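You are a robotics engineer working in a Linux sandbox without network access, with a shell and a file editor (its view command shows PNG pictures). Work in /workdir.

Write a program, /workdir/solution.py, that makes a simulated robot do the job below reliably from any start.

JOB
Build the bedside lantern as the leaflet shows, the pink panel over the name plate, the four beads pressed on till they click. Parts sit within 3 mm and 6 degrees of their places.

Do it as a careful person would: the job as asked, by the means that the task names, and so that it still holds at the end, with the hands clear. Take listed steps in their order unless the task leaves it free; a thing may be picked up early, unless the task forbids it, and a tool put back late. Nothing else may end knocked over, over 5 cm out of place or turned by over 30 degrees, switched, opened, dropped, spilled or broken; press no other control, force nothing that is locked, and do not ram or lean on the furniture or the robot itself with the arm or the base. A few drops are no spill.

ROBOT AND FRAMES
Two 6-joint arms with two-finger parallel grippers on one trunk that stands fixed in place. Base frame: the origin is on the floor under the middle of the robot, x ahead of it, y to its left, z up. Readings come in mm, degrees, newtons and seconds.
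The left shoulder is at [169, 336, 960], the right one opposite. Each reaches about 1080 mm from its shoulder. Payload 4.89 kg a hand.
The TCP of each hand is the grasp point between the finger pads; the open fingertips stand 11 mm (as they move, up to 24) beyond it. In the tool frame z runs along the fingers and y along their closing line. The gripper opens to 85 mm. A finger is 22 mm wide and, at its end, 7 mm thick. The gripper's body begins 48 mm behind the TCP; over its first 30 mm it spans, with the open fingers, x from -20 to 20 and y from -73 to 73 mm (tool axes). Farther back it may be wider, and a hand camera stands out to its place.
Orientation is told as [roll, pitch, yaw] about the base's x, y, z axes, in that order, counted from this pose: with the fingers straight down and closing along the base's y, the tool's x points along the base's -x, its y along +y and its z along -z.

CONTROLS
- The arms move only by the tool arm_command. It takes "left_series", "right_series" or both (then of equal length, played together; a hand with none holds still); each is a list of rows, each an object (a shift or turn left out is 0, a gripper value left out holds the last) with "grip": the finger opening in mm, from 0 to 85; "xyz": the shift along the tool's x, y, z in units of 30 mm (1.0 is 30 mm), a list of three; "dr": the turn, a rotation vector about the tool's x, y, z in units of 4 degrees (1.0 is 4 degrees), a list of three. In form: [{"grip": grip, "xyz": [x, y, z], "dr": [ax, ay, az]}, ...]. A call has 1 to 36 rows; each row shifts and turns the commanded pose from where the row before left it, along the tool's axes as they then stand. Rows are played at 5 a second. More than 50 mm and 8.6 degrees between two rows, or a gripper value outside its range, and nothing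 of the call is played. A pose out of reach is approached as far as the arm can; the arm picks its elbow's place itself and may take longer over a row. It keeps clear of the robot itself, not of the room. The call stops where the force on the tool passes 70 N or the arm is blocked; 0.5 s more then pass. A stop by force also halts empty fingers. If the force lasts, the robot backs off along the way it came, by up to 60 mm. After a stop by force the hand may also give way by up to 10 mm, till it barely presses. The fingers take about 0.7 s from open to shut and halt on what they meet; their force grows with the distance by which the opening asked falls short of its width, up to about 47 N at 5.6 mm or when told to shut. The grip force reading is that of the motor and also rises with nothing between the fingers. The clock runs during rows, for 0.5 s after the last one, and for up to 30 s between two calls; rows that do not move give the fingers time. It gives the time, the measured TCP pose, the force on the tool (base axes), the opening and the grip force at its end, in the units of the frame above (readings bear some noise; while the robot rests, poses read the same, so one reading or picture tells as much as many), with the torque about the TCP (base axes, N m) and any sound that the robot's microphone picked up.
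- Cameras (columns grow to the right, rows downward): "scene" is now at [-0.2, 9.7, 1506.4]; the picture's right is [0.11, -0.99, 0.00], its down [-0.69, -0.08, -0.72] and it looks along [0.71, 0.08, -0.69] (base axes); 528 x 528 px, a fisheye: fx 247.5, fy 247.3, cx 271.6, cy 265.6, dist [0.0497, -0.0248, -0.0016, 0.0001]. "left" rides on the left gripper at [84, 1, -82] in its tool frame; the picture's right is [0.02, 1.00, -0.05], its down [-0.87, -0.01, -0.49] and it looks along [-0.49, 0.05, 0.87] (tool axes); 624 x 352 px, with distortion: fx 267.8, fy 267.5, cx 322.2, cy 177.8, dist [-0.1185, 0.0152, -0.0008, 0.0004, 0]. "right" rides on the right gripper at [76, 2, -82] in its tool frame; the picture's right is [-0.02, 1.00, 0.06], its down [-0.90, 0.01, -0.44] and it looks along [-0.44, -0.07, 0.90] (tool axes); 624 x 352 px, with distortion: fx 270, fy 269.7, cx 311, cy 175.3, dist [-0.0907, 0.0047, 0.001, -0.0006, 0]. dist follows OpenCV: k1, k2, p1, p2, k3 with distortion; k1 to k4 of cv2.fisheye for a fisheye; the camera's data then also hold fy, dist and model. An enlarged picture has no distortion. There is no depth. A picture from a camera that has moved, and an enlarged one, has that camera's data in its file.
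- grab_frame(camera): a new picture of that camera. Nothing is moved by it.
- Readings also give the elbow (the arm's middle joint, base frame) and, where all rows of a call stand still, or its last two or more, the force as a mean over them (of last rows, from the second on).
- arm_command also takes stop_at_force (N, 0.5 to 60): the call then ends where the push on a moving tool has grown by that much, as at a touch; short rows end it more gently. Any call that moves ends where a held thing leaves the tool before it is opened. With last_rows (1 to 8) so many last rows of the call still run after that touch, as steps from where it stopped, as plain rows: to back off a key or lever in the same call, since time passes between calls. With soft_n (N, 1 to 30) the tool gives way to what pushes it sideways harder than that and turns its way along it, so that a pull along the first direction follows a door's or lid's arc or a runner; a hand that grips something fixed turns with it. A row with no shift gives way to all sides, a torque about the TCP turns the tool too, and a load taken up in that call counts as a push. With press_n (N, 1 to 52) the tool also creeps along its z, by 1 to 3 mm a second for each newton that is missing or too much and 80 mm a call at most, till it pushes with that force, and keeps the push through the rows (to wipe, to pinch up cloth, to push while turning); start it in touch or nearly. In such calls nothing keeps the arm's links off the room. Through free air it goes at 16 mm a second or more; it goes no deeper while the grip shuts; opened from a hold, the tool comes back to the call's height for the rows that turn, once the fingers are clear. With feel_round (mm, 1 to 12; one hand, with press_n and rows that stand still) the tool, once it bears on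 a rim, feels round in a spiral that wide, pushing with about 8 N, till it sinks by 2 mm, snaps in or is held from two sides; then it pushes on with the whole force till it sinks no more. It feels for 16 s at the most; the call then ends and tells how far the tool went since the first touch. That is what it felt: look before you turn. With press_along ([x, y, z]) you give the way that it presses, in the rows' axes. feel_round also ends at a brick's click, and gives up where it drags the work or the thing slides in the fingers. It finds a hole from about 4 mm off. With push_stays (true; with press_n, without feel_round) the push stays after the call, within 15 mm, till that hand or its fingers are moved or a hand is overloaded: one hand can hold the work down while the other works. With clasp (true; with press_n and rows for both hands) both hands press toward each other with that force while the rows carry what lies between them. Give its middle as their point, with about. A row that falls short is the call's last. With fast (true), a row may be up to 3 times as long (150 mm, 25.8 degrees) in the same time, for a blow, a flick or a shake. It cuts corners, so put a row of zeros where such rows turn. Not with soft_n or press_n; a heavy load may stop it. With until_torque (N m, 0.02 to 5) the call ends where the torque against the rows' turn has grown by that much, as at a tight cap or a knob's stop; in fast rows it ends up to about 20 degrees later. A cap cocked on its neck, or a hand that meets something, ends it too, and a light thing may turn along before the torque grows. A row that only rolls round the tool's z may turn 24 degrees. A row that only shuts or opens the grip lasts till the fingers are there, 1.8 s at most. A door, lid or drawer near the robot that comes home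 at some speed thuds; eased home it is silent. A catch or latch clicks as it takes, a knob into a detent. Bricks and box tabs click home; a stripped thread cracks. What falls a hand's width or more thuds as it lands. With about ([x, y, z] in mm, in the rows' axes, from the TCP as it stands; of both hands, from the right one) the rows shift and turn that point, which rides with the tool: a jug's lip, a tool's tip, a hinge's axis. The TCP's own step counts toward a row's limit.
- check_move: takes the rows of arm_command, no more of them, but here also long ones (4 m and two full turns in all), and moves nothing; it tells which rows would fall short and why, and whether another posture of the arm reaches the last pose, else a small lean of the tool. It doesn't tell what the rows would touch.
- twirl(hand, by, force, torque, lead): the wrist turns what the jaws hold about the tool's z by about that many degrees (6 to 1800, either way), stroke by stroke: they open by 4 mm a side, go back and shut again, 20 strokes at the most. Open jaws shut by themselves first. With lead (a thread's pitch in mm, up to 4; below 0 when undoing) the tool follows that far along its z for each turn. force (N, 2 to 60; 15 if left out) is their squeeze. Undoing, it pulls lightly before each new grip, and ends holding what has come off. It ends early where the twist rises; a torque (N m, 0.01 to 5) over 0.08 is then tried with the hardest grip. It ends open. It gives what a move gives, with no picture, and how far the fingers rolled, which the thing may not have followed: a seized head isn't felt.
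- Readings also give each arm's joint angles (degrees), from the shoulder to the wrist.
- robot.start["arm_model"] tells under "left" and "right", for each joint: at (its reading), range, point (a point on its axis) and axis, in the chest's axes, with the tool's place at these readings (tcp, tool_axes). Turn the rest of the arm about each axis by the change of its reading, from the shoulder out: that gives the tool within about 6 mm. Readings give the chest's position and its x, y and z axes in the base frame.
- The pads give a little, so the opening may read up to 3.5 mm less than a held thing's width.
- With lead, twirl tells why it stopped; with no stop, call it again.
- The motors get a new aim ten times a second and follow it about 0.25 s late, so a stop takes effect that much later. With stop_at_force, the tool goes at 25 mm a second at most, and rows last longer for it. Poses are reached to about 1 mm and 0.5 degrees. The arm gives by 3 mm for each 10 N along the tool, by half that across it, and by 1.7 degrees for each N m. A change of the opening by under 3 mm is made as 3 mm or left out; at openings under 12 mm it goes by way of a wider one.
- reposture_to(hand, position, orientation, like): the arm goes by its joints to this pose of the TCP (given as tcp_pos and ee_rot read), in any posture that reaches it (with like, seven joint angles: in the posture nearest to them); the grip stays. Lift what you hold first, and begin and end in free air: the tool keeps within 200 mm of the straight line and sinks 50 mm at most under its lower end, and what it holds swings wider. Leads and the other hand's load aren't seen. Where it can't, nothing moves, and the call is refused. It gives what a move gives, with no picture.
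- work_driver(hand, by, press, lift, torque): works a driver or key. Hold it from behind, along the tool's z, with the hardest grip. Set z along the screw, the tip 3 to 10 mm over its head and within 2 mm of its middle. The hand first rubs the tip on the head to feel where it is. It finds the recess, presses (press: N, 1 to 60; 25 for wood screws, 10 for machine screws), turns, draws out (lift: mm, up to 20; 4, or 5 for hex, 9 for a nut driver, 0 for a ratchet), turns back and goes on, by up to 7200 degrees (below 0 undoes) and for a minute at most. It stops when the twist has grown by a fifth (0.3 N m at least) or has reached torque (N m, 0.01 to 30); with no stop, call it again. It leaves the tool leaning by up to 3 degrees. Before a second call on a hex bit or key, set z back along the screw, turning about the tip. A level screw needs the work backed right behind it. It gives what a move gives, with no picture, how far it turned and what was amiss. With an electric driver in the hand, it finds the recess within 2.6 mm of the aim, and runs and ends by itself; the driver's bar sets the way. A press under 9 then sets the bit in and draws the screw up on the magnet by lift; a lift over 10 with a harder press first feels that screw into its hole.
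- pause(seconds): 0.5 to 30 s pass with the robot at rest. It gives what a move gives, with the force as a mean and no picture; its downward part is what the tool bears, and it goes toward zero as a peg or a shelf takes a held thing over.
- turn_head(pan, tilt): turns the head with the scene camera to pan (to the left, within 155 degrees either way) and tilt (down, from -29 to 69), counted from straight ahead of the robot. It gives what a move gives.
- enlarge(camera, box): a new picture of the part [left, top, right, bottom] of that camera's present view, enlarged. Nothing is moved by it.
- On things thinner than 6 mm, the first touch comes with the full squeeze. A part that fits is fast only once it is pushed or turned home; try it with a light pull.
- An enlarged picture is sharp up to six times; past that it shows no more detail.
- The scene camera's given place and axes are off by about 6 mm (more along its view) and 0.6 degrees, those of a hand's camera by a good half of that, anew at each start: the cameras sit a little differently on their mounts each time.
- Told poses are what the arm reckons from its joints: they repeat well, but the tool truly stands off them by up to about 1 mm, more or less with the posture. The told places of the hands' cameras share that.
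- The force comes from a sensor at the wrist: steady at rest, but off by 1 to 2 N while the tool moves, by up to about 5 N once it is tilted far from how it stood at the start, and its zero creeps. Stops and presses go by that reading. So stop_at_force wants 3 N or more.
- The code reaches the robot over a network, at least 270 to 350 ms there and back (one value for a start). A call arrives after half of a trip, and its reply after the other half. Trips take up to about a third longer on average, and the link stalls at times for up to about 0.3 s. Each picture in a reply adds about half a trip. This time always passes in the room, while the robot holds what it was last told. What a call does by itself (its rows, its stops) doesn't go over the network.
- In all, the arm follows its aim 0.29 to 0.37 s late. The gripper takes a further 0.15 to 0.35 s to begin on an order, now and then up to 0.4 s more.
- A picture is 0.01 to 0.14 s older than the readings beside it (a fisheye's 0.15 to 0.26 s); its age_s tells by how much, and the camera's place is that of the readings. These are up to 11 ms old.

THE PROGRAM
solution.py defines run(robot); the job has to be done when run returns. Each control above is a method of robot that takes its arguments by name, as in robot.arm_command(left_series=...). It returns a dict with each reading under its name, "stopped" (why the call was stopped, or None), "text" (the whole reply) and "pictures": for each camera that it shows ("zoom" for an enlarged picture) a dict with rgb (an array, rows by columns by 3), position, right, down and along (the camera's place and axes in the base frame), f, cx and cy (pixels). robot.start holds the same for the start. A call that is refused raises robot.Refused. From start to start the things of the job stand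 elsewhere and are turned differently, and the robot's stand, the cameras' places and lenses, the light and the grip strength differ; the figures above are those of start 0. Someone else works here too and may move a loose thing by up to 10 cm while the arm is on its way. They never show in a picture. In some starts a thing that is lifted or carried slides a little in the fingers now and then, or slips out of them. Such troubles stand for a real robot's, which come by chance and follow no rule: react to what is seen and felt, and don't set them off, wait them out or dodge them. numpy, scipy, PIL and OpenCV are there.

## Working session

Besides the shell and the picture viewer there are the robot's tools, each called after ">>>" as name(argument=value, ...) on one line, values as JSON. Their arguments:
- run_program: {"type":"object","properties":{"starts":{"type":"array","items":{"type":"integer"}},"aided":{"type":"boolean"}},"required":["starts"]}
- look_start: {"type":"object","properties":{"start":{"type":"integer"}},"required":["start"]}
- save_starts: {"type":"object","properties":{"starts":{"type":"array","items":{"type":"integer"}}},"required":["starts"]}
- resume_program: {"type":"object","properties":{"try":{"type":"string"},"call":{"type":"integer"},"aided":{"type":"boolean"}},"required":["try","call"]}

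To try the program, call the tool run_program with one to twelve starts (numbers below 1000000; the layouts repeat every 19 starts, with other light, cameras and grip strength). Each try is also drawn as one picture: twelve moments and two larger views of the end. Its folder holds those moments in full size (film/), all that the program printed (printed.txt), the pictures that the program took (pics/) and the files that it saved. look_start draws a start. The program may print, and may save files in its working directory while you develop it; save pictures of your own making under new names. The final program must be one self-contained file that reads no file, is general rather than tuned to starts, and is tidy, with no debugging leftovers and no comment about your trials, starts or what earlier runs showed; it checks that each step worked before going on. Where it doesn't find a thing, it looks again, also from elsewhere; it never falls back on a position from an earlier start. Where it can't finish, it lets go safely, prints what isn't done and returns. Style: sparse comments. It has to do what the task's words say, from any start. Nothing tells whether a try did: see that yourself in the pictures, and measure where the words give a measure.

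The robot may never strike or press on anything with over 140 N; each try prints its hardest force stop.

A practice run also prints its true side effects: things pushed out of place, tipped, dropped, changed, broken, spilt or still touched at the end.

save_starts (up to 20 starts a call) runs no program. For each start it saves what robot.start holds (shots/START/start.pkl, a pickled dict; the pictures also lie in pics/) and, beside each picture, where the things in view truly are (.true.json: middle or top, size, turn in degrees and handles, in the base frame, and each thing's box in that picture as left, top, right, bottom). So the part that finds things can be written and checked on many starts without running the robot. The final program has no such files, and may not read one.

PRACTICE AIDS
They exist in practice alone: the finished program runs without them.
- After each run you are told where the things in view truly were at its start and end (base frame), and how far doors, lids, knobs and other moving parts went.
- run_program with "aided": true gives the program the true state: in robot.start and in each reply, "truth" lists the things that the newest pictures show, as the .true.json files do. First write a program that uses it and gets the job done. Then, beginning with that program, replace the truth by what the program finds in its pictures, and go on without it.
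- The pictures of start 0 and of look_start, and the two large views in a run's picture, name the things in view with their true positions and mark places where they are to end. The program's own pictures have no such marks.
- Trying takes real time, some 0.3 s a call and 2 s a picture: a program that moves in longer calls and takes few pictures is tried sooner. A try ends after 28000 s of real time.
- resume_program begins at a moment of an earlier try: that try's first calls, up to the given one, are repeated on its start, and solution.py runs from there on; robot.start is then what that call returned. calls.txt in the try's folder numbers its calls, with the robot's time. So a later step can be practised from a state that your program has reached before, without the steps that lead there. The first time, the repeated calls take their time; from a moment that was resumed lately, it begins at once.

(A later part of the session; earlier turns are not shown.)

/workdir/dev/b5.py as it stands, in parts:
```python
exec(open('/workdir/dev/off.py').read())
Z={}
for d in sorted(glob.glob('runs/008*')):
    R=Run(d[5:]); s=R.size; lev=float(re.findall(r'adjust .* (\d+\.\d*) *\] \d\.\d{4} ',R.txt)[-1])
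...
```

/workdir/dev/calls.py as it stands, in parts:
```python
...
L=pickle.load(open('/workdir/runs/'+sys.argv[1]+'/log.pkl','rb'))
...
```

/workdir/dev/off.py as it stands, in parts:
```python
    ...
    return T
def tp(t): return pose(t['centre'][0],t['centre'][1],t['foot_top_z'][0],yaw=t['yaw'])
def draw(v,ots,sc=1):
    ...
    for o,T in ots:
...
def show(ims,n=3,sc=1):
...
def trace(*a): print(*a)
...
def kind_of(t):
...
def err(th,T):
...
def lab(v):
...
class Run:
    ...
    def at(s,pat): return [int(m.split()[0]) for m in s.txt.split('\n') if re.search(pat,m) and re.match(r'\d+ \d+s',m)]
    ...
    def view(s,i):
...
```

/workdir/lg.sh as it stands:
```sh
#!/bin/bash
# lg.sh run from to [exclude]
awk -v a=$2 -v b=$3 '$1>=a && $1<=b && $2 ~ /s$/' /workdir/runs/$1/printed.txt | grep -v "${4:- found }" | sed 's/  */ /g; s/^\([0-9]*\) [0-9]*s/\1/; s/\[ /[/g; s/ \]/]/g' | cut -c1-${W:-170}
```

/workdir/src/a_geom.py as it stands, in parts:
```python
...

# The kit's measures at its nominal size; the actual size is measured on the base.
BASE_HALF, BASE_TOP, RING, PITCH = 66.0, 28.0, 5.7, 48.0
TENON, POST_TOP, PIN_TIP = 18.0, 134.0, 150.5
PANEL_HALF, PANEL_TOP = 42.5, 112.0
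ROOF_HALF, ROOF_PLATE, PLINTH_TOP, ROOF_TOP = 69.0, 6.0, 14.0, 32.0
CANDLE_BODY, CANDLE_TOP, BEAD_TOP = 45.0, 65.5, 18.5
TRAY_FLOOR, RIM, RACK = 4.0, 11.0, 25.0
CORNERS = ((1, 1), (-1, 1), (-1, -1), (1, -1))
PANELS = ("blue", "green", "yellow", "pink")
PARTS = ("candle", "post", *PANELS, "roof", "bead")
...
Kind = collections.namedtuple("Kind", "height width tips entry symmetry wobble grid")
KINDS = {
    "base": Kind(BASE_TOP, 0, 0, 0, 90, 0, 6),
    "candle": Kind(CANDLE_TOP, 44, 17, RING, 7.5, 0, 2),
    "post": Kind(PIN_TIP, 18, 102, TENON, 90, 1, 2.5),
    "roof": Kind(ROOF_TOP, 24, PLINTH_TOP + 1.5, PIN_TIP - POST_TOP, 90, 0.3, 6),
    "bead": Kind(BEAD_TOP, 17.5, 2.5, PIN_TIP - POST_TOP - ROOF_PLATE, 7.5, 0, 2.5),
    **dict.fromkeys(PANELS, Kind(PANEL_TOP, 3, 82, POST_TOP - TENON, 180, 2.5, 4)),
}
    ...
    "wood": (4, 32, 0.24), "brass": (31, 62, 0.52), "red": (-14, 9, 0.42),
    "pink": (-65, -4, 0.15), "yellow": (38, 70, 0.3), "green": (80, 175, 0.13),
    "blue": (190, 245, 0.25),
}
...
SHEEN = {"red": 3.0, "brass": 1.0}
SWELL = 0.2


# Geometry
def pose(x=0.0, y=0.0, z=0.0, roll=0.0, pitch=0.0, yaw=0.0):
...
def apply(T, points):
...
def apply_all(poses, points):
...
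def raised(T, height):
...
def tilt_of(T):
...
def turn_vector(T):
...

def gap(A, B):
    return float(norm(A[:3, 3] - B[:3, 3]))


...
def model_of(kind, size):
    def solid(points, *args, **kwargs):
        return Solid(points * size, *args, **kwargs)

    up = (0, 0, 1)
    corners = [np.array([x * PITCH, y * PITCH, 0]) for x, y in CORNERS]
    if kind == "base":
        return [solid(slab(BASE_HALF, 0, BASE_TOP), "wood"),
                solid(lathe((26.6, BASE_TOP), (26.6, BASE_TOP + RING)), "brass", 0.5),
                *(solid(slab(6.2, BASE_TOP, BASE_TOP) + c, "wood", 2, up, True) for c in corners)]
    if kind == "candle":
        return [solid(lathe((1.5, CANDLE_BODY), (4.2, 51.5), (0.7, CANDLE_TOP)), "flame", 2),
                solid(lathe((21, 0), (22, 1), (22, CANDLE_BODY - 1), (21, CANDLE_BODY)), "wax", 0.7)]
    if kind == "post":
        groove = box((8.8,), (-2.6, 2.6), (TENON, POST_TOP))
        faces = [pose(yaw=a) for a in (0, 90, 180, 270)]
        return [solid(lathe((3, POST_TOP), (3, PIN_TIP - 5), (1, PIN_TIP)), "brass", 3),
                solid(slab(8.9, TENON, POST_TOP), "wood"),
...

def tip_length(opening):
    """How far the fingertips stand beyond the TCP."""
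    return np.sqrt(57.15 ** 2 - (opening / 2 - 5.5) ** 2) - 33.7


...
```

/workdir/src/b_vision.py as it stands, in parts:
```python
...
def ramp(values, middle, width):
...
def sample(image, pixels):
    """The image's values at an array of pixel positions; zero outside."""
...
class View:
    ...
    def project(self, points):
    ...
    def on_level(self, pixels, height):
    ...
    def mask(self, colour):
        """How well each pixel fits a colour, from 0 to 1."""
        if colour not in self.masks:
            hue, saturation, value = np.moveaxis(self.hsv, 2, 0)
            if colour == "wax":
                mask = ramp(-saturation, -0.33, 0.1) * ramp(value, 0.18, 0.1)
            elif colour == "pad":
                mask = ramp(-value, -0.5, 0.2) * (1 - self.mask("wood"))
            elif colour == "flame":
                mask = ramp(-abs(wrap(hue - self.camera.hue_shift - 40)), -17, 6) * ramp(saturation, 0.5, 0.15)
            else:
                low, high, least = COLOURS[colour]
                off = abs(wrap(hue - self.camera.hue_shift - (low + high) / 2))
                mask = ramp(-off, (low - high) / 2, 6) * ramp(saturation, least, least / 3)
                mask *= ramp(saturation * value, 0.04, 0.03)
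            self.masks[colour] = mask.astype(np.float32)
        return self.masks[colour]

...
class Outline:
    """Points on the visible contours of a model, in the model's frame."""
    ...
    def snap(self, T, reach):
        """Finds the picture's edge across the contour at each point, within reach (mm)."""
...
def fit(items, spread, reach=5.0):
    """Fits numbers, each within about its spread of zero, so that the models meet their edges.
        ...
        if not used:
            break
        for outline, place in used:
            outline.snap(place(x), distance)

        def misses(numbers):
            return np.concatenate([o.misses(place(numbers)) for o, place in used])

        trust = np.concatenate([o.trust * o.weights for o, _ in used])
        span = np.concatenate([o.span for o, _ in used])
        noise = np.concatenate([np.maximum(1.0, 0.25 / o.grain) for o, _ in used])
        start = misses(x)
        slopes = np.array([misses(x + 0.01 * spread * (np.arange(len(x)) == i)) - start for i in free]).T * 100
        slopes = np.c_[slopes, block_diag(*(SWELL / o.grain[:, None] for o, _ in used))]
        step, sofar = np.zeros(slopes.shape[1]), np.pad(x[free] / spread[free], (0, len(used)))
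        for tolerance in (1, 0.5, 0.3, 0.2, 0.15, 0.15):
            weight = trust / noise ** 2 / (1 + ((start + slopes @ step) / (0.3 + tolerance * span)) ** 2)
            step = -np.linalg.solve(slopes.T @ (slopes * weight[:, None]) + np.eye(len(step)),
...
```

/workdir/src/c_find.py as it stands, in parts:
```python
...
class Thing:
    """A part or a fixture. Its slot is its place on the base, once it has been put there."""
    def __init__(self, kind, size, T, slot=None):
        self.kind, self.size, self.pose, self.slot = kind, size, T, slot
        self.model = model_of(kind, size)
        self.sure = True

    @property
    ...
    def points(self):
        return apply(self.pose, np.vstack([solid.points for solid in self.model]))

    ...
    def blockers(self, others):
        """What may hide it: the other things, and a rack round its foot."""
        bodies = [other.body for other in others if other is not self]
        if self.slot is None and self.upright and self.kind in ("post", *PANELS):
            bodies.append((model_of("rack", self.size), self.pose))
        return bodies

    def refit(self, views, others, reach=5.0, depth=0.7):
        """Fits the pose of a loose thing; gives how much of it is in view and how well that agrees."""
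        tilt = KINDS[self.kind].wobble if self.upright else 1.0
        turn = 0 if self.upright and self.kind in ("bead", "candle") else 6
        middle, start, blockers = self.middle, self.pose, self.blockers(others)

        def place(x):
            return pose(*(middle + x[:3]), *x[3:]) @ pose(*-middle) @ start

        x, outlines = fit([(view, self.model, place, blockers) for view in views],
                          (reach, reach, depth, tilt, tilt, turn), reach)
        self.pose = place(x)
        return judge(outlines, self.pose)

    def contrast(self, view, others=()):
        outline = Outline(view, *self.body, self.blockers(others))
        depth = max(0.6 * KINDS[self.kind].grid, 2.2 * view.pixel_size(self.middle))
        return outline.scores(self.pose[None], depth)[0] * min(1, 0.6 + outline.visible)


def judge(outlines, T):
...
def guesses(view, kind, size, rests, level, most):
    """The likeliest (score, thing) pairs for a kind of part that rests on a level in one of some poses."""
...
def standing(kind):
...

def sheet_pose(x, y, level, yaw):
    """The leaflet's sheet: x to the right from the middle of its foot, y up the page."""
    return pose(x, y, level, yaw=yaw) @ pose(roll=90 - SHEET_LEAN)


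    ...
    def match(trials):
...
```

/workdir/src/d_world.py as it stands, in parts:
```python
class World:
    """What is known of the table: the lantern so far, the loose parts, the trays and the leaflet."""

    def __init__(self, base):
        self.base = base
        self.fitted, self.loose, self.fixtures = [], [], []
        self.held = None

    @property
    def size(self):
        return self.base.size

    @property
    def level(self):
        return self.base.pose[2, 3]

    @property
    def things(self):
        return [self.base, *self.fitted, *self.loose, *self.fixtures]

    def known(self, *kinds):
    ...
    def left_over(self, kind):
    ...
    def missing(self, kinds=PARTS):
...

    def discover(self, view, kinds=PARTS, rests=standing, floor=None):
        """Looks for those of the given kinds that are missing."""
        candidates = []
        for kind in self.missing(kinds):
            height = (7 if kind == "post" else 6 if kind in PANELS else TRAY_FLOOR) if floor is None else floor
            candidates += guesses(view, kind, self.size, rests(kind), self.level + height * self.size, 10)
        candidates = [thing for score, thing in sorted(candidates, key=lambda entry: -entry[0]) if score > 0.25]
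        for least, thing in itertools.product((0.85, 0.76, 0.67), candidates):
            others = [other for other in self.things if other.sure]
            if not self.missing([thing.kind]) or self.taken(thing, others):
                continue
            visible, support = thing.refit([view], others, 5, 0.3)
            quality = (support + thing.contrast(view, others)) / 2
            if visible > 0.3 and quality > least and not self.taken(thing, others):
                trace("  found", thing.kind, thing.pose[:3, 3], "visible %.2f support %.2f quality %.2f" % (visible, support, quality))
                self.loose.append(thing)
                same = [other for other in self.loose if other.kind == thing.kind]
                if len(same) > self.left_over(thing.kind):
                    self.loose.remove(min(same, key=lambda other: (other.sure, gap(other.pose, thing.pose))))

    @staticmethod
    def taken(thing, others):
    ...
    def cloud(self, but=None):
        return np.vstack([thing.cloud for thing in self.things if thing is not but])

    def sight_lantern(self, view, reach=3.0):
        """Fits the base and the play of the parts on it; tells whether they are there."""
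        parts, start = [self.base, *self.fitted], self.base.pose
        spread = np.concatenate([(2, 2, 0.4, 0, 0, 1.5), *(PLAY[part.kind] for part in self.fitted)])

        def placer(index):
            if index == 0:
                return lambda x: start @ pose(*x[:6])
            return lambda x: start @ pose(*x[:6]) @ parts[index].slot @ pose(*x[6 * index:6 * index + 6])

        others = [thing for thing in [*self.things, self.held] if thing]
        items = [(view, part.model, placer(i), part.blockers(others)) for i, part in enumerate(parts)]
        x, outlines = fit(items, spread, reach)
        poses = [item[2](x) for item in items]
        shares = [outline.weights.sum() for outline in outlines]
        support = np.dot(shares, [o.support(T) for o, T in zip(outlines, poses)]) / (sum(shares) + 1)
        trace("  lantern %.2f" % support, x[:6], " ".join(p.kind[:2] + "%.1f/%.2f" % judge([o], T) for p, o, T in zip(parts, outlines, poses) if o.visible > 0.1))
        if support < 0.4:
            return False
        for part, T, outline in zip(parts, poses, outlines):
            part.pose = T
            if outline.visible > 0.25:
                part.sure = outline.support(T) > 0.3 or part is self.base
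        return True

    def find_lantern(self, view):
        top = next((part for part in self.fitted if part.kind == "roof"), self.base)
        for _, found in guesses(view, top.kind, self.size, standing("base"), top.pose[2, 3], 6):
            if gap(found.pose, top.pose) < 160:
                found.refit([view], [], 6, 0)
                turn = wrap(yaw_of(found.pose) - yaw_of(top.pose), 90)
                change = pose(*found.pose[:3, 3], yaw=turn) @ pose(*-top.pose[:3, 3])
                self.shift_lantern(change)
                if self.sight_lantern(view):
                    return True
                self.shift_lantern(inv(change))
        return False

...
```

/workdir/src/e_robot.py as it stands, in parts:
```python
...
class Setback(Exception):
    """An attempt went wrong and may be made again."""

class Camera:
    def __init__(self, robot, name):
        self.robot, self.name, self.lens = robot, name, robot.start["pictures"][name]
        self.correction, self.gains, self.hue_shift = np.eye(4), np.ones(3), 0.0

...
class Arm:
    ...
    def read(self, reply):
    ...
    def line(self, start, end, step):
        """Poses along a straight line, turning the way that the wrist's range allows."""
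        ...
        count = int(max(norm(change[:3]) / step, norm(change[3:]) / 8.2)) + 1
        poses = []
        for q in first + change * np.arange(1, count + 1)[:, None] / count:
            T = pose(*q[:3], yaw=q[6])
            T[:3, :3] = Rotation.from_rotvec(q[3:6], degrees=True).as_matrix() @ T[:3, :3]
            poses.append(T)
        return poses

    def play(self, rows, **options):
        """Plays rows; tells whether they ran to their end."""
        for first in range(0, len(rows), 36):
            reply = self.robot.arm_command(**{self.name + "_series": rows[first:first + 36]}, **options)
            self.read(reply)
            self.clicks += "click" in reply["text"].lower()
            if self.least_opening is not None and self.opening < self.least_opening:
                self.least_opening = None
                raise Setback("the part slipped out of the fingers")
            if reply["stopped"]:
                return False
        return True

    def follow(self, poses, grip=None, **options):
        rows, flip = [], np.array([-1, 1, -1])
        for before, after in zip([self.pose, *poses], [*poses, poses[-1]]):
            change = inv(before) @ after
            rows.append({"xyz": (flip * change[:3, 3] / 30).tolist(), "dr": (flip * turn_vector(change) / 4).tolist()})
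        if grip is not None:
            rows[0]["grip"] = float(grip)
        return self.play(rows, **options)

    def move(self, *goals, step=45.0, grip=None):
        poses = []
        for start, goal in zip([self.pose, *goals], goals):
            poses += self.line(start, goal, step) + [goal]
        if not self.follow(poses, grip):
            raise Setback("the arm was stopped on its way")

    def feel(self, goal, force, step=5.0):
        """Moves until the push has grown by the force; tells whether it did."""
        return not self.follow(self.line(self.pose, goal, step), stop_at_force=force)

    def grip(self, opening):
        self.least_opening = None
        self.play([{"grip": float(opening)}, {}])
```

```bash
cd /workdir && cat > dev/b6.py <<'E'
exec(open('/workdir/dev/off.py').read())
for d in sorted(glob.glob('runs/008*')):
    R=Run(d[5:]); s=R.size; Z={}; b=None
    for l in R.L:
        T=[t for t in l['out'].get('truth',[]) if 'size' in t]
        b=([t for t in T if 'base' in t['name']] or [b])[0]
    lev=np.mean([b['foot_top_z'][0],b['foot_top_z'][1]-34*s,b['centre'][2]-17*s])
    H=dict(post=151,panel=113,roof=32,bead=18.4,candle=66)
    for i in R.at(' placed '):
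        for t in R.L[i]['out'].get('truth',[]):
            k=t['name'].split()[-1]
            if k in H and 'size' in t and t['tilt']<2 and norm(np.subtract(t['centre'],b['centre'])[:2])<80:
                Z.setdefault(k,set()).add(round((np.mean([t['foot_top_z'][0],t['foot_top_z'][1]-H[k]*s,t['centre'][2]-H[k]/2*s])-lev)/s,1).item())
    print(d[9:],s,{k:sorted(v) for k,v in Z.items()})
E
python3 dev/b6.py; python3 dev/calls.py 008_start14 279 297 314 | cut -c1-170;  python3 dev/calls.py 008_start6 254 | cut -c1-170
```

```text
start1 1.0278 {'candle': [28.4], 'post': [10.3], 'panel': [28.3], 'roof': [143.1]}
start12 1.0014 {'candle': [28.3], 'post': [9.7], 'panel': [27.7], 'roof': [142.8], 'bead': [149.3]}
start13 1.0639 {'candle': [27.9], 'post': [9.8], 'panel': [27.9], 'roof': [142.9], 'bead': [150.7]}
start14 0.9238 {'candle': [28.0], 'post': [9.7], 'panel': [27.6, 28.0], 'roof': [142.8], 'bead': [149.2]}
start16 0.9693 {'post': [9.9], 'panel': [28.2], 'roof': [143.0]}
start6 1.0008 {'candle': [29.0], 'post': [10.1], 'panel': [28.1], 'roof': [143.2], 'bead': [149.7]}
279 611.7 l 11 [0.2, 0.1, 19.5] {'stop_at_force': 52} -> [600.5, 108.2, 907.8] [-0.1, -0.9, -20.1] F [-3.5, 0.8, 40.3] op 16.0 
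297 648.8 l 11 [0.9, -0.2, 19.3] {'stop_at_force': 52} -> [638.0, 27.3, 907.6] [0.3, -0.6, -64.8] F [-3.6, 0.4, 35.8] op 16.4 
314 684.0 l 6 [-0.0, -0.0, 8.5] {'stop_at_force': 5} -> [717.3, 67.7, 907.9] [0.1, 0.0, -19.7] F [-0.1, 0.2, -0.4] op 16.0 stopped in row 6 (
254 542.9 l 12 [0.2, -0.1, 21.0] {'stop_at_force': 52} -> [527.3, -67.1, 921.3] [0.0, -0.3, -26.8] F [-3.1, 2.1, 37.7] op 17.1 
```

```bash
cd /workdir && python3 - <<'E'
p='src/b_vision.py'; s=open(p).read()
s=s.replace("""        trust = np.concatenate([o.trust * o.weights for o, _ in used])
""","""        trust = np.concatenate([o.trust * o.weights * min(1, 40 / o.weights.sum()) for o, _ in used])
""")
open(p,'w').write(s)
p='src/a_geom.py'; s=open(p).read()
s=s.replace("18.0, 134.0, 150.5","18.0, 133.0, 150.8").replace("42.5, 112.0","42.7, 112.8").replace("45.0, 65.5, 18.5","46.0, 65.8, 18.4").replace("66.0, 28.0, 5.7, 48.0","66.0, 28.0, 5.9, 48.0")
open(p,'w').write(s)
E
cat > dev/b2.py <<'E'
exec(open('/workdir/dev/off.py').read())
ims=[]; Z={}
for d in sorted(glob.glob('runs/008*')):
    R=Run(d[5:]); s=R.size; H=R.at(' held \[')
    for m in re.finditer(r'(\d+) \d+s fetch (\w+) .* lean (\d+)',R.txt):
        f,kind=int(m[1]),m[2]; i=min([h for h in H if h>f],default=999)
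        if i>f+12 or int(m[3])>6: continue
        v=R.view(i); sp=KINDS[kind]
        start=inv(pose(z=sp.tips*s+tip_length(sp.width*s))); pivot=pose(z=-10)
        place=lambda x:v.H@pivot@pose(*x)@inv(pivot)@start
        x,O=fit([(v,model_of(kind,s),place,())],(.5,.4,2,.2,1,.2+(kind=='roof')),5)
        k='panel' if kind in PANELS else kind
        Z.setdefault(k,[]).append(np.r_[x,judge(O,place(x))[1],err(Thing(kind,s,place(x)),v.truth)[0]])
        if k in sys.argv[1:]: ims.append(draw(v,[(O[0],place(x))])[:,150:470])
for k,z in Z.items():
    z=np.array(z); print(k,len(z)); print(np.percentile(z,[0,15,50,85,100],axis=0))
show(ims[:12],4)
E
python3 dev/b2.py candle bead
```

```text
candle 5
[[-0.19 -0.59 -3.29  0.03 -0.54 -0.    0.81 -0.26 -0.99 -0.72]
 [-0.07 -0.51 -2.55  0.04 -0.23 -0.    0.82 -0.19 -0.75 -0.54]
 [ 0.04 -0.42 -1.76  0.08  0.04  0.    0.84  0.33 -0.48 -0.37]
 [ 0.16 -0.1  -1.25  0.08  0.17  0.    0.9   0.53  0.09  0.92]
 [ 0.29  0.12 -1.02  0.09  0.17  0.    0.9   0.65  0.12  0.95]]
post 24
[[-0.26 -0.52 -3.24 -0.24 -1.23 -0.02  0.27 -1.94 -1.62 -0.84]
 [-0.1  -0.31 -0.63 -0.13 -0.42 -0.01  0.79 -0.37 -0.64 -0.16]
 [-0.   -0.17  0.27 -0.01  0.1  -0.    0.88  0.22 -0.23  0.52]
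 [ 0.09  0.09  1.34  0.18  0.29  0.01  0.93  0.67  0.36  1.04]
 [ 0.22  0.36  2.34  0.35  0.51  0.02  0.97  1.22  1.43 28.33]]
panel 21
[[-0.31 -0.62 -3.07 -0.17 -0.9  -0.24  0.74 -1.2  -1.45 -1.62]
 [-0.12 -0.21 -1.57 -0.11 -0.17 -0.09  0.87 -0.79 -0.54  0.43]
 [-0.06  0.03 -0.6  -0.03  0.11 -0.03  0.94  0.34  0.03  1.4 ]
 [ 0.09  0.2  -0.15  0.04  0.53  0.13  0.98  0.86  0.51  3.2 ]
 [ 0.2   0.35  0.63  0.14  0.72  0.21  1.    1.44  4.81  5.53]]
roof 6
[[-1.12 -0.15 -0.29 -0.05 -0.19 -0.21  0.72 -0.18 -0.25 -0.5 ]
 [-0.74 -0.12 -0.15 -0.03 -0.17 -0.09  0.82  0.22 -0.19 -0.44]
 [-0.21 -0.01  0.03  0.   -0.06  0.25  0.89  0.4  -0.09  0.19]
 [ 0.29  0.22  0.3   0.06  0.1   0.33  0.93  0.54  0.37  0.84]
 [ 0.61  0.27  0.35  0.06  0.1   0.36  0.94  0.67  0.47  1.56]]
bead 11
[[-0.24 -0.52 -1.03 -0.02 -0.05 -0.    0.75  0.3  -2.08 -3.03]
 [-0.17 -0.44 -0.34 -0.01  0.07 -0.    0.78  0.96 -1.5  -2.42]
 [-0.14 -0.24 -0.05 -0.01  0.1   0.    0.83  1.77  0.11 -1.83]
 [-0.02 -0.1   0.19  0.    0.16  0.    0.9   1.97  0.8  -0.93]
 [ 0.04  0.25  1.13  0.01  0.19  0.    0.97  2.28  1.18  0.06]]/workdir/dev/b2.py:4: SyntaxWarning: invalid escape sequence '\['
  R=Run(d[5:]); s=R.size; H=R.at(' held \[')
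```

View /workdir/m.jpg

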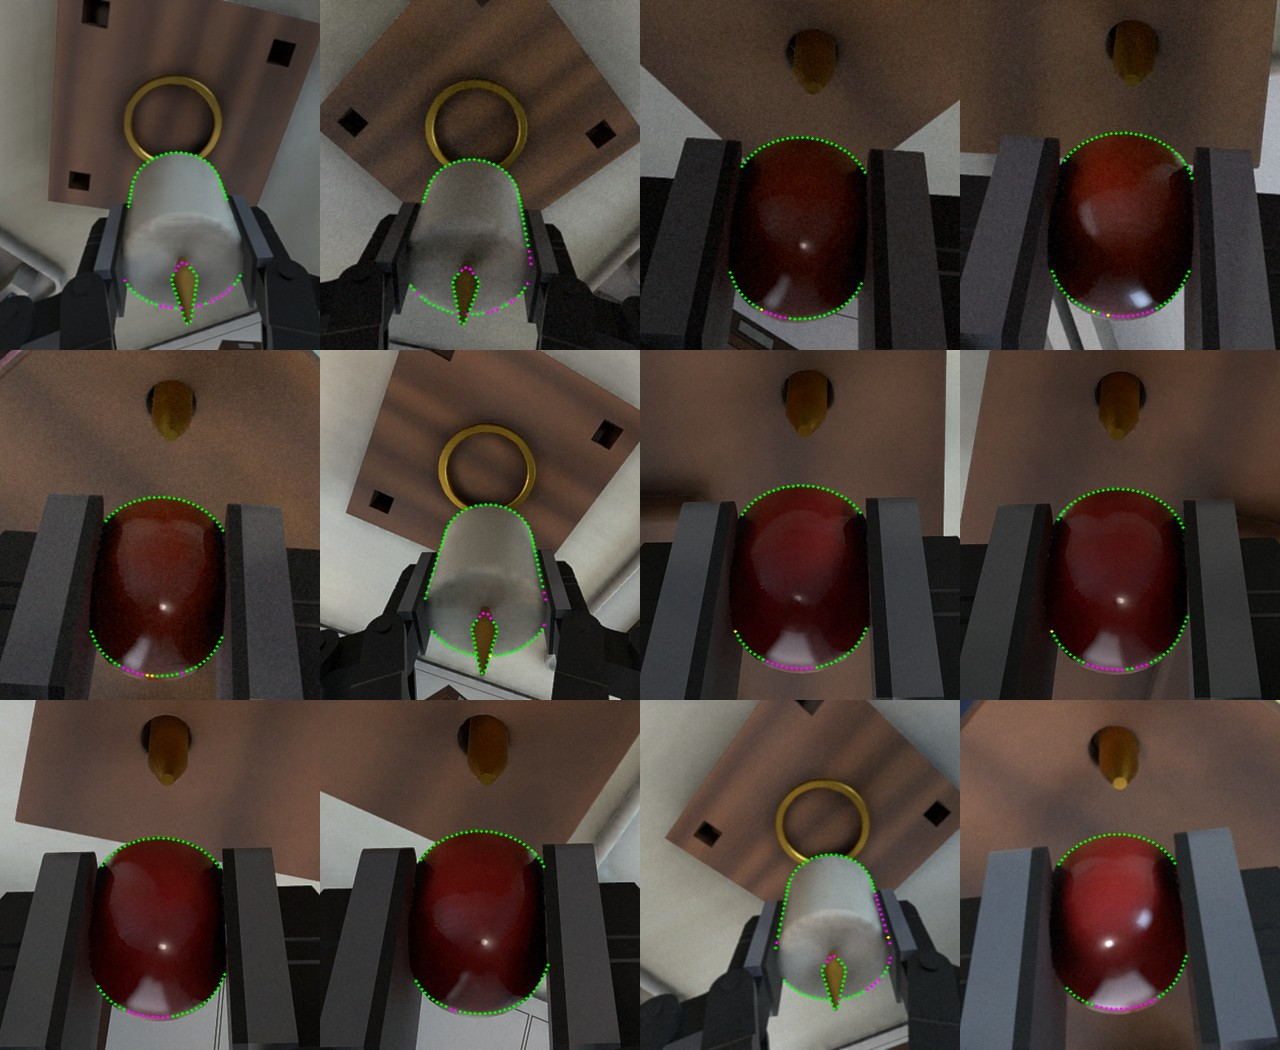

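```bash
cd /workdir && sed -i 's/46.0, 65.8, 18.4/45.0, 65.8, 18.4/' src/a_geom.py && ./lg.sh 008_start1 140 153 'xx' | cut -c1-120; cat > dev/b7.py <<'E'
exec(open('/workdir/dev/off.py').read())
R=Run('008_start1'); ii=[i for i in R.files if 141<i<150][:3]; ims=[]
for i in ii:
    v=R.view(i); print(v.camera.gains,v.camera.hue_shift); ths=[Thing(kind_of(t),R.size,tp(t)) for t in v.truth if 'panel' in t['name']]; ots=[]
    for th in ths:
        r=th.refit([v],ths); print(i,th.kind,np.array(r),'%.2f'%th.contrast(v,ths), sample(v.hsv,v.project(th.middle+(0,0,40))), [round(float(g[0]),2) for g in guesses(v,th.kind,R.size,standing(th.kind),th.pose[2,3],3)])
        o=Outline(v,*th.body,th.blockers(ths)); o.snap(th.pose,.6); ots.append((o,th.pose))
    ims+=[draw(v,ots),lab(v)]
show(ims,2,.8)
E
python3 dev/b7.py
```

```text
140 lantern 0.82 [-0.02 -0.28 0.06 0. 0. -0.03] ba0.3/0.96 ca0.8/0.85 po0.9/0.79 po0.9/0.73
140 placed [0. -0. 0.] tilt 0.1 | err [0.23 0.8 -0.21] tilt 0
147 SETBACK green it can't be found
153 SETBACK blue it can't be found
153 fetch yellow right cost 16 [713.34 -123.65 741.38] yaw -66 lean 6
[1.03 1.03 0.94] -0.2006588
143 yellow [0.67 0.95] 0.96 [42.74  0.45  0.31] [0.85, 0.44, 0.33]
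143 pink [0.66 0.98] 0.99 [326.57   0.26   0.25] [0.94, 0.43, 0.4]
143 green [0.51 0.71] 0.60 [95.36  0.12  0.22] [0.42, 0.34, 0.33]
143 blue [0.55 0.99] 0.83 [206.22   0.24   0.21] [0.22, 0.19, 0.18]Traceback (most recent call last):
  File "/workdir/dev/b7.py", line 6, in <module>
    r=th.refit([v],ths); print(i,th.kind,np.array(r),'%.2f'%th.contrast(v,ths), sample(v.hsv,v.project(th.middle+(0,0,40))), [round(float(g[0]),2) for g in guesses(v,th.kind,R.size,standing(th.kind),th.pose[2,3],3)])
  File "/workdir/src/c_find.py", line 45, in refit
    tilt = KINDS[self.kind].wobble if self.upright else 1.0
           ~~~~~^^^^^^^^^^^
KeyError: 'tray'
```

View /workdir/m.jpg

```text
The path /workdir/m.jpg does not exist. Please provide a valid path.
```

```bash
cd /workdir && sed -i "s/if 'panel' in t\['name'\]/if t['name'].endswith('panel')/" dev/b7.py && python3 dev/b7.py | grep -v 'yellow\|pink'
```

```text
[1.03 1.03 0.94] -0.2006588
143 green [0.51 0.71] 0.60 [95.36  0.12  0.22] [0.42, 0.34, 0.33]
143 blue [0.55 0.99] 0.83 [206.22   0.24   0.21] [0.22, 0.19, 0.18]
[1.03 1.03 0.94] -0.2006588
145 green [0.65 0.91] 0.79 [97.73  0.15  0.22] [0.41, 0.26, 0.23]
145 blue [0.65 0.81] 0.79 [207.5    0.22   0.21] [0.24, 0.22, 0.21]
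[1.03 1.03 0.94] -0.2006588
147 green [0.66 0.79] 0.75 [129.97   0.16   0.25] [0.36]
147 blue [0.65 0.88] 0.87 [209.53   0.25   0.24] [0.56, 0.33, 0.28]
```

View /workdir/m.jpg

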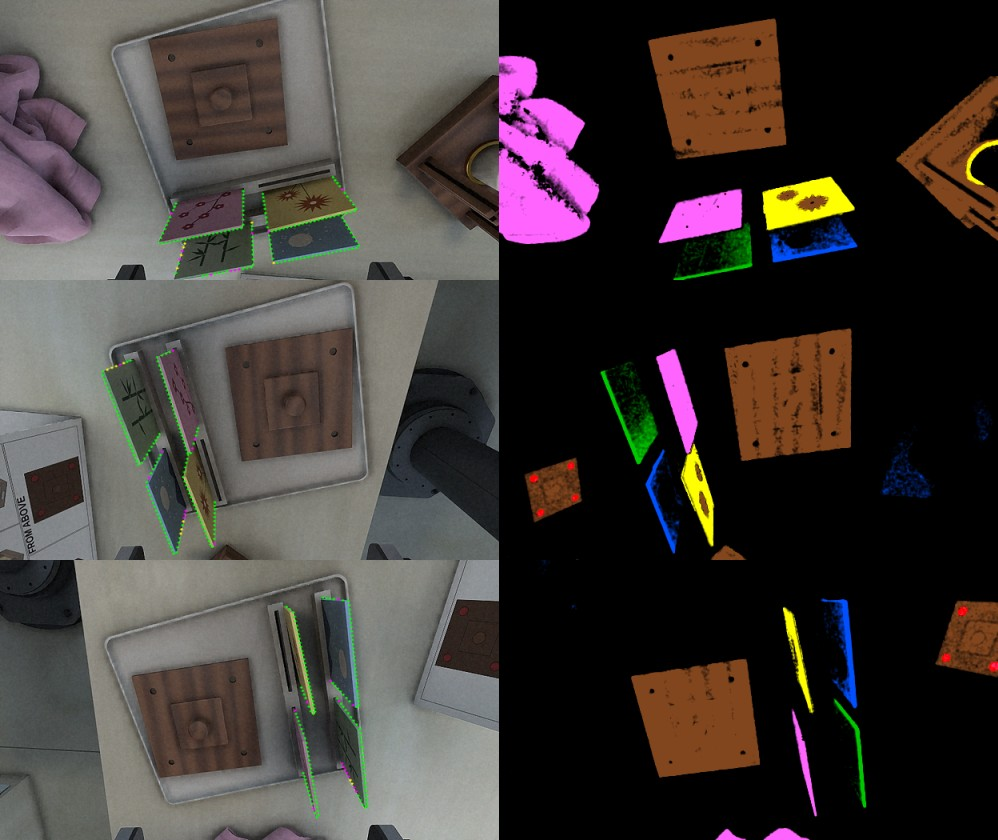

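```bash
cd /workdir && cp -r src src_008 && python3 - <<'E'
p='src/a_geom.py'; s=open(p).read()
s=s.replace('"green": (80, 175, 0.13)','"green": (78, 175, 0.1)').replace('"blue": (190, 245, 0.25)','"blue": (190, 245, 0.19)')
s=s.replace('Kind(CANDLE_TOP, 44, 17,','Kind(CANDLE_TOP, 44, 12,').replace('Kind(PIN_TIP, 18, 102,','Kind(PIN_TIP, 18, 92,').replace('Kind(BEAD_TOP, 17.5, 2.5,','Kind(BEAD_TOP, 17.5, 3,').replace('Kind(PANEL_TOP, 3, 82,','Kind(PANEL_TOP, 3, 72,')
s=s.replace('''def gap(A, B):''','''def turning(vector):
    T = np.eye(4)
    T[:3, :3] = Rotation.from_rotvec(vector, degrees=True).as_matrix()
    return T


def gap(A, B):''')
s=s.replace('''def tip_length(opening):''','''def corners(model, T):
    return apply(T, np.vstack([solid.points for solid in model]))


def lowest(model, T):
    return corners(model, T)[:, 2].min()


def tip_length(opening):''')
s=s.replace("    corners = [np.array([x * PITCH, y * PITCH, 0]) for x, y in CORNERS]","    holes = [np.array([x * PITCH, y * PITCH, 0]) for x, y in CORNERS]").replace("for c in corners)","for c in holes)")
open(p,'w').write(s)

p='src/b_vision.py'; s=open(p).read()
s=s.replace("ramp(saturation * value, 0.04, 0.03)","ramp(saturation * value, 0.022, 0.02)")
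open(p,'w').write(s)

p='src/c_find.py'; s=open(p).read()
s=s.replace("        return apply(self.pose, np.vstack([solid.points for solid in self.model]))","        return corners(*self.body)")
a=s.index("    def refit("); b=s.index("    def contrast(")
s=s[:a]+'''    def refit(self, views, others, reach=5.0, depth=0.0, tumble=3.0):
        """Fits the pose of a loose thing; gives how much of it is in view and how well that agrees."""
        wobble = tumble if self.fallen else KINDS[self.kind].wobble
        turns = (wobble, wobble if self.fallen or self.kind not in PANELS else 0.2,
                 0 if self.kind in ("bead", "candle") else 6)
        start, blockers = self.pose, self.blockers(others)
        middle = pose(z=KINDS[self.kind].height * self.size / 2)

        def place(x):
            return pose(*x[:3]) @ start @ middle @ pose(0, 0, 0, *x[3:]) @ inv(middle)

        x, outlines = fit([(view, self.model, place, blockers) for view in views],
                          (reach, reach, depth, *turns), reach)
        self.pose = place(x)
        return judge(outlines, self.pose)

'''+s[b:]
s=s.replace("        self.sure = True\n","        self.sure, self.fallen = True, False\n")
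s=s.replace('''    @property
    def upright(self):
        return tilt_of(self.pose) < 20

''','')
s=s.replace("if self.slot is None and self.upright and self.kind","if self.slot is None and not self.fallen and self.kind")
s=s.replace('''def sheet_pose(''','''def unexplained(view, colour, bodies):
    """A colour's mask, left undecided where known bodies hide it or show that colour themselves."""
    mask = view.mask(colour) - UNDECIDED
    for model, T in [*view.blockers, *bodies]:
        for solid in model:
            area = np.zeros(mask.shape, np.uint8)
            hull = cv2.convexHull(np.clip(view.project(apply(T, solid.points)), -9999, 9999).astype(np.int32))
            area = cv2.dilate(cv2.fillConvexPoly(area, hull, 1), np.ones((5, 5))) > 0
            mask[area] = 0 if solid.colour == colour else np.maximum(mask[area], 0)
    return mask


def tumbled(views, kind, size, bodies, level):
    """Likely poses of a part that lies anyhow: those in which its colours fill it in all the views."""
    model, random = model_of(kind, size), np.random.default_rng(0)
    solids = [solid for solid in model[:2] if solid.colour]
    masks = [[unexplained(view, solid.colour, bodies) for view in views] for solid in solids]
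    marks = [0.1 * solid.centre + 0.9 * random.permutation(solid.cloud)[:40 // len(solids)] - model[0].centre
             for solid in solids]

    def filling(index, points):
        return np.mean([sample(mask, view.project(points)) for mask, view in zip(masks[index], views)], 0)

    seeds = np.vstack([view.on_level(random.permutation(np.argwhere(mask > 0.3))[:1500, ::-1], level + height)
                       for view, mask in zip(views, masks[0]) for height in range(2, 190, 4)])
    seeds = seeds[(seeds[:, 0] > 250) & (seeds[:, 0] < 1200) & (abs(seeds[:, 1]) < 900)]
    if not len(seeds):
        return []
    fill = filling(0, seeds)
    seeds = seeds[fill > fill.max() - 0.25]
    seeds = seeds[np.unique(np.round(seeds / (1.5 * model[0].radius)), axis=0, return_index=True)[1]]
    rests = [pose(), pose(yaw=45), pose(yaw=90), pose(roll=180)]
    rests += [pose(pitch=tilt, yaw=yaw) @ pose(yaw=90 * (kind in PANELS))
              for tilt, step in ((90, 24), (40, 45)) for yaw in range(0, 360, step)]
    poses = np.repeat(rests, 10, 0)
    poses[:, :3, 3] = random.choice(seeds, len(poses))
    for heat in np.geomspace(0.3, 0.01, 30):
        jolts = random.normal(0, heat, (len(poses), 16, 6)) * (np.arange(16) > 0)[:, None]
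        trials, jolts = np.repeat(poses, 16, 0), jolts.reshape(-1, 6)
        trials[:, :3, 3] += jolts[:, :3] * model[0].radius
        if kind not in ("bead", "candle"):
            trials[:, :3, :3] = Rotation.from_rotvec(jolts[:, 3:]).as_matrix() @ trials[:, :3, :3]
        points = [apply_all(trials, mark) for mark in marks]
        sunk = np.maximum(level - points[-1][..., 2].min(1), 0)
        scores = (np.mean([filling(i, p).mean(1) for i, p in enumerate(points)], 0) - sunk / 50).reshape(-1, 16)
        poses, scores = trials[np.arange(len(poses)) * 16 + scores.argmax(1)], scores.max(1)
    best = np.arange(len(rests)) * 10 + scores.reshape(-1, 10).argmax(1)
    return [poses[i] @ pose(*-model[0].centre) for i in best if scores[i] > max(0.1, scores.max() - 0.2)]


def sheet_pose(''')
open(p,'w').write(s)
p='src/a_geom.py'; s=open(p).read()
s=s.replace("SWELL = 0.2\n","SWELL = 0.2\nUNDECIDED = 0.35\n")
open(p,'w').write(s)

p='src/d_world.py'; s=open(p).read()
s=s.replace('''        self.base = base
''','''        self.base, self.level = base, base.pose[2, 3]
''')
s=s.replace('''    @property
    def level(self):
        return self.base.pose[2, 3]

''','')
s=s.replace('''    def discover(self, view, kinds=PARTS, rests=standing, floor=None):
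        """Looks for those of the given kinds that are missing."""
        candidates = []
        for kind in self.missing(kinds):
            height = (7 if kind == "post" else 6 if kind in PANELS else TRAY_FLOOR) if floor is None else floor
            candidates += guesses(view, kind, self.size, rests(kind), self.level + height * self.size, 10)
''','''    def discover(self, view):
        """Looks for missing parts that stand upright."""
        candidates = []
        for kind in self.missing():
            height = 7 if kind == "post" else 6 if kind in PANELS else TRAY_FLOOR
            candidates += guesses(view, kind, self.size, standing(kind), self.level + height * self.size, 10)
''')
s=s.replace("thing.refit([view], others, 5, 0.3)","thing.refit([view], others)").replace("found.refit([view], [], 6, 0)","found.refit([view], [], 6)")
s=s.replace('''                self.loose.append(thing)
                same = [other for other in self.loose if other.kind == thing.kind]
                if len(same) > self.left_over(thing.kind):
                    self.loose.remove(min(same, key=lambda other: (other.sure, gap(other.pose, thing.pose))))
''','''                self.add(thing)

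    def discover_fallen(self, views, kind):
        """Looks for a part that lies anyhow; gives the best match, if any."""
        others, matches = [other for other in self.things if other.sure], [(0.5, None)]
        for T in tumbled(views, kind, self.size, [other.body for other in others], self.level):
            thing = Thing(kind, self.size, T)
            thing.fallen = True
            visible, support = thing.refit(views, others, 6, 6, 10)
            quality = 0.7 * support + 0.3 * np.median([thing.contrast(view, others) for view in views])
            if visible > 0.3 and lowest(*thing.body) > self.level - 5 and not self.taken(thing, others):
                matches.append((quality, thing))
        quality, thing = max(matches, key=lambda match: match[0])
        trace("  fallen", kind, np.sort([match[0] for match in matches])[::-1][:5], thing and (thing.middle, thing.pose[:3, 2]), check=thing)
        return thing

    def add(self, thing):
        self.loose.append(thing)
        same = [other for other in self.loose if other.kind == thing.kind]
        if len(same) > self.left_over(thing.kind):
            self.loose.remove(min(same, key=lambda other: (other.sure, gap(other.pose, thing.pose))))
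''')
s=s.replace('''        return np.vstack([thing.cloud for thing in self.things if thing is not but])
''','''        return np.vstack([thing.cloud for thing in self.things if thing is not but])

    def floor(self, point):
        """The height of the table, or of a tray's floor, under a point."""
        in_tray = any((abs(apply(inv(tray.pose), point)[:2]) < np.multiply((115, 135), self.size)).all()
                      for tray in self.fixtures if "tray" in tray.kind)
        return self.level + in_tray * TRAY_FLOOR * self.size

    def inset(self, points):
        """How far points lie inside the part of the table that the things on it span."""
        edges = ConvexHull(np.vstack([thing.points for thing in self.things])[:, :2]).equations
        return -(points[..., :2] @ edges[:, :2].T + edges[:, 2]).max(-1)
''')
s=s.replace("        parts, start = [self.base, *self.fitted], self.base.pose\n","        parts, start = [self.base, *self.fitted], raised(self.base.pose, self.level - self.base.pose[2, 3])\n")
s=s.replace("        if support < 0.4:\n            return False","        if support < 0.4 or sum(shares) < 25:\n            return sum(shares) < 25")
s=s.replace('''            if outline.visible > 0.25:
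                part.sure = outline.support(T) > 0.3 or part is self.base
''','''            part.seated = outline.support(T) > 0.4
''')
open(p,'w').write(s)
p='src/c_find.py'; s=open(p).read()
s=s.replace("self.sure, self.fallen = True, False","self.sure, self.fallen, self.seated = True, False, False")
open(p,'w').write(s)

p='src/e_robot.py'; s=open(p).read()
s=s.replace('''        poses = []
        for q in first + change * np.arange(1, count + 1)[:, None] / count:
            T = pose(*q[:3], yaw=q[6])
            T[:3, :3] = Rotation.from_rotvec(q[3:6], degrees=True).as_matrix() @ T[:3, :3]
            poses.append(T)
        return poses
''','''        return [pose(*q[:3]) @ turning(q[3:6]) @ pose(yaw=q[6])
                for q in first + change * np.arange(1, count + 1)[:, None] / count]

    def attainable(self, goal, point=(0, 0, 0)):
        """The pose that whole steps of the drive (1 mm, half a degree) lead to, with a point of the hand kept true."""
        T = turning(np.round(2 * turn_vector(goal @ inv(self.pose))) / 2) @ self.pose
        T[:3, 3] = self.pose[:3, 3]
        return pose(*np.round(apply(goal, point) - apply(T, point))) @ T
''')
a=s.index("    def play(")
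s=s[:a]+'''    def play(self, rows, **options):
        """Plays rows; tells whether they ran to their end."""
        for first in range(0, len(rows), 36):
            reply = self.robot.arm_command(**{self.name + "_series": rows[first:first + 36]}, **options)
            self.read(reply)
            self.clicks += any(sound in str(reply.get("heard")) for sound in ("snap", "click"))
            if self.least_opening is not None:
                if self.opening < self.least_opening or "left the tool" in str(reply["stopped"]):
                    self.least_opening = None
                    raise Slipped("it slipped out of the fingers")
            if reply["stopped"]:
                return False
        return True

    def follow(self, poses, grip=None, **options):
        rows = []
        for before, after in zip([self.pose, *poses], [*poses, poses[-1]]):
            change = inv(before) @ after
            rows.append({"xyz": (TOOL_AXES * change[:3, 3] / 30).tolist(),
                         "dr": (TOOL_AXES * turn_vector(change) / 4).tolist()})
        if grip is not None:
            rows[0]["grip"] = float(grip)
        return self.play(rows, **options)

    def move(self, *goals, step=45.0, grip=None):
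        poses, goals = [], [*goals[:-1], self.attainable(goals[-1])]
        for start, goal in zip([self.pose, *goals], goals):
            poses += self.line(start, goal, step) + [goal]
        if not self.follow(poses, grip):
            raise Setback("the arm was stopped on its way")

    def settle(self, goal, point=(0, 0, 0)):
        """Goes to a nearby pose as exactly as the drive can."""
        for _ in range(3):
            aim = self.attainable(goal, point)
            if abs(apply(goal, point) - apply(self.pose, point)).max() < 0.7 and np.allclose(aim[:3, :3], self.pose[:3, :3], atol=0.01):
                break
            self.move(aim, step=15)

    def feel(self, shift, force, step=5.0):
        """Moves by a shift until the push has grown by the force; tells whether it did."""
        return not self.follow(self.line(self.pose, pose(*np.round(shift)) @ self.pose, step), stop_at_force=force)

    def sink(self, height, force, step=5.0):
        return self.feel((0, 0, height - self.pose[2, 3]), force, step)

    def feel_round(self):
        self.play([{}, {}], press_n=9, feel_round=4, press_along=(-TOOL_AXES * self.pose[2, :3]).tolist())

    def grip(self, opening):
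        self.least_opening = None
        self.play([{"grip": float(opening)}, {}])
'''
s=s.replace('''class Camera:''','''class Slipped(Setback):
    """The held part has left the fingers."""


class Camera:''')
open(p,'w').write(s)
p='src/a_geom.py'; s=open(p).read()
s=s.replace("# The kit's measures","TOOL_AXES = np.array([-1, 1, -1])\n\n# The kit's measures")
open(p,'w').write(s)
E
grep -n "def \|^class " src/f_build.py
```

```text
8:def lowest(model, T):
12:def backed(hand, distance):
18:class Builder:
19:    def __init__(self, robot):
27:    def bodies(self, arm, hand, opening):
31:    def travel(self, arm, goal, opening=None):
55:    def park(self):
61:    def find_base(self):
71:            def place(x):
80:    def adjust(self, views, mount, spread, reach):
85:            def placer(view, start=base.pose):
102:    def touch_base(self, arm):
115:    def measure_base(self, arm):
143:    def plate_side(self, views):
160:    def survey(self):
177:    def better_place(self):
182:        def strain(shift):
200:    def bring_near(self):
216:    def get_ready(self):
244:    def overlook(self, spot, turn=0.0, half=150.0):
251:    def search(self, kind):
268:    def opening_for(self, kind):
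271:    def headroom(self, thing, hand):
275:    def hover(self, kind, hand):
282:    def plan(self, kind, slot):
288:        def cost(arm, hand, higher, cloud):
296:        def facing(hand):
322:    def fetch(self, kind, slot):
369:    def sight_held(self, arm, view):
374:        def place(x):
383:    def find_lantern(self, arm):
394:    def insert(self, arm, slot):
429:    def mount(self, kind, slot):
443:    def build(self):
471:def run(robot):
```

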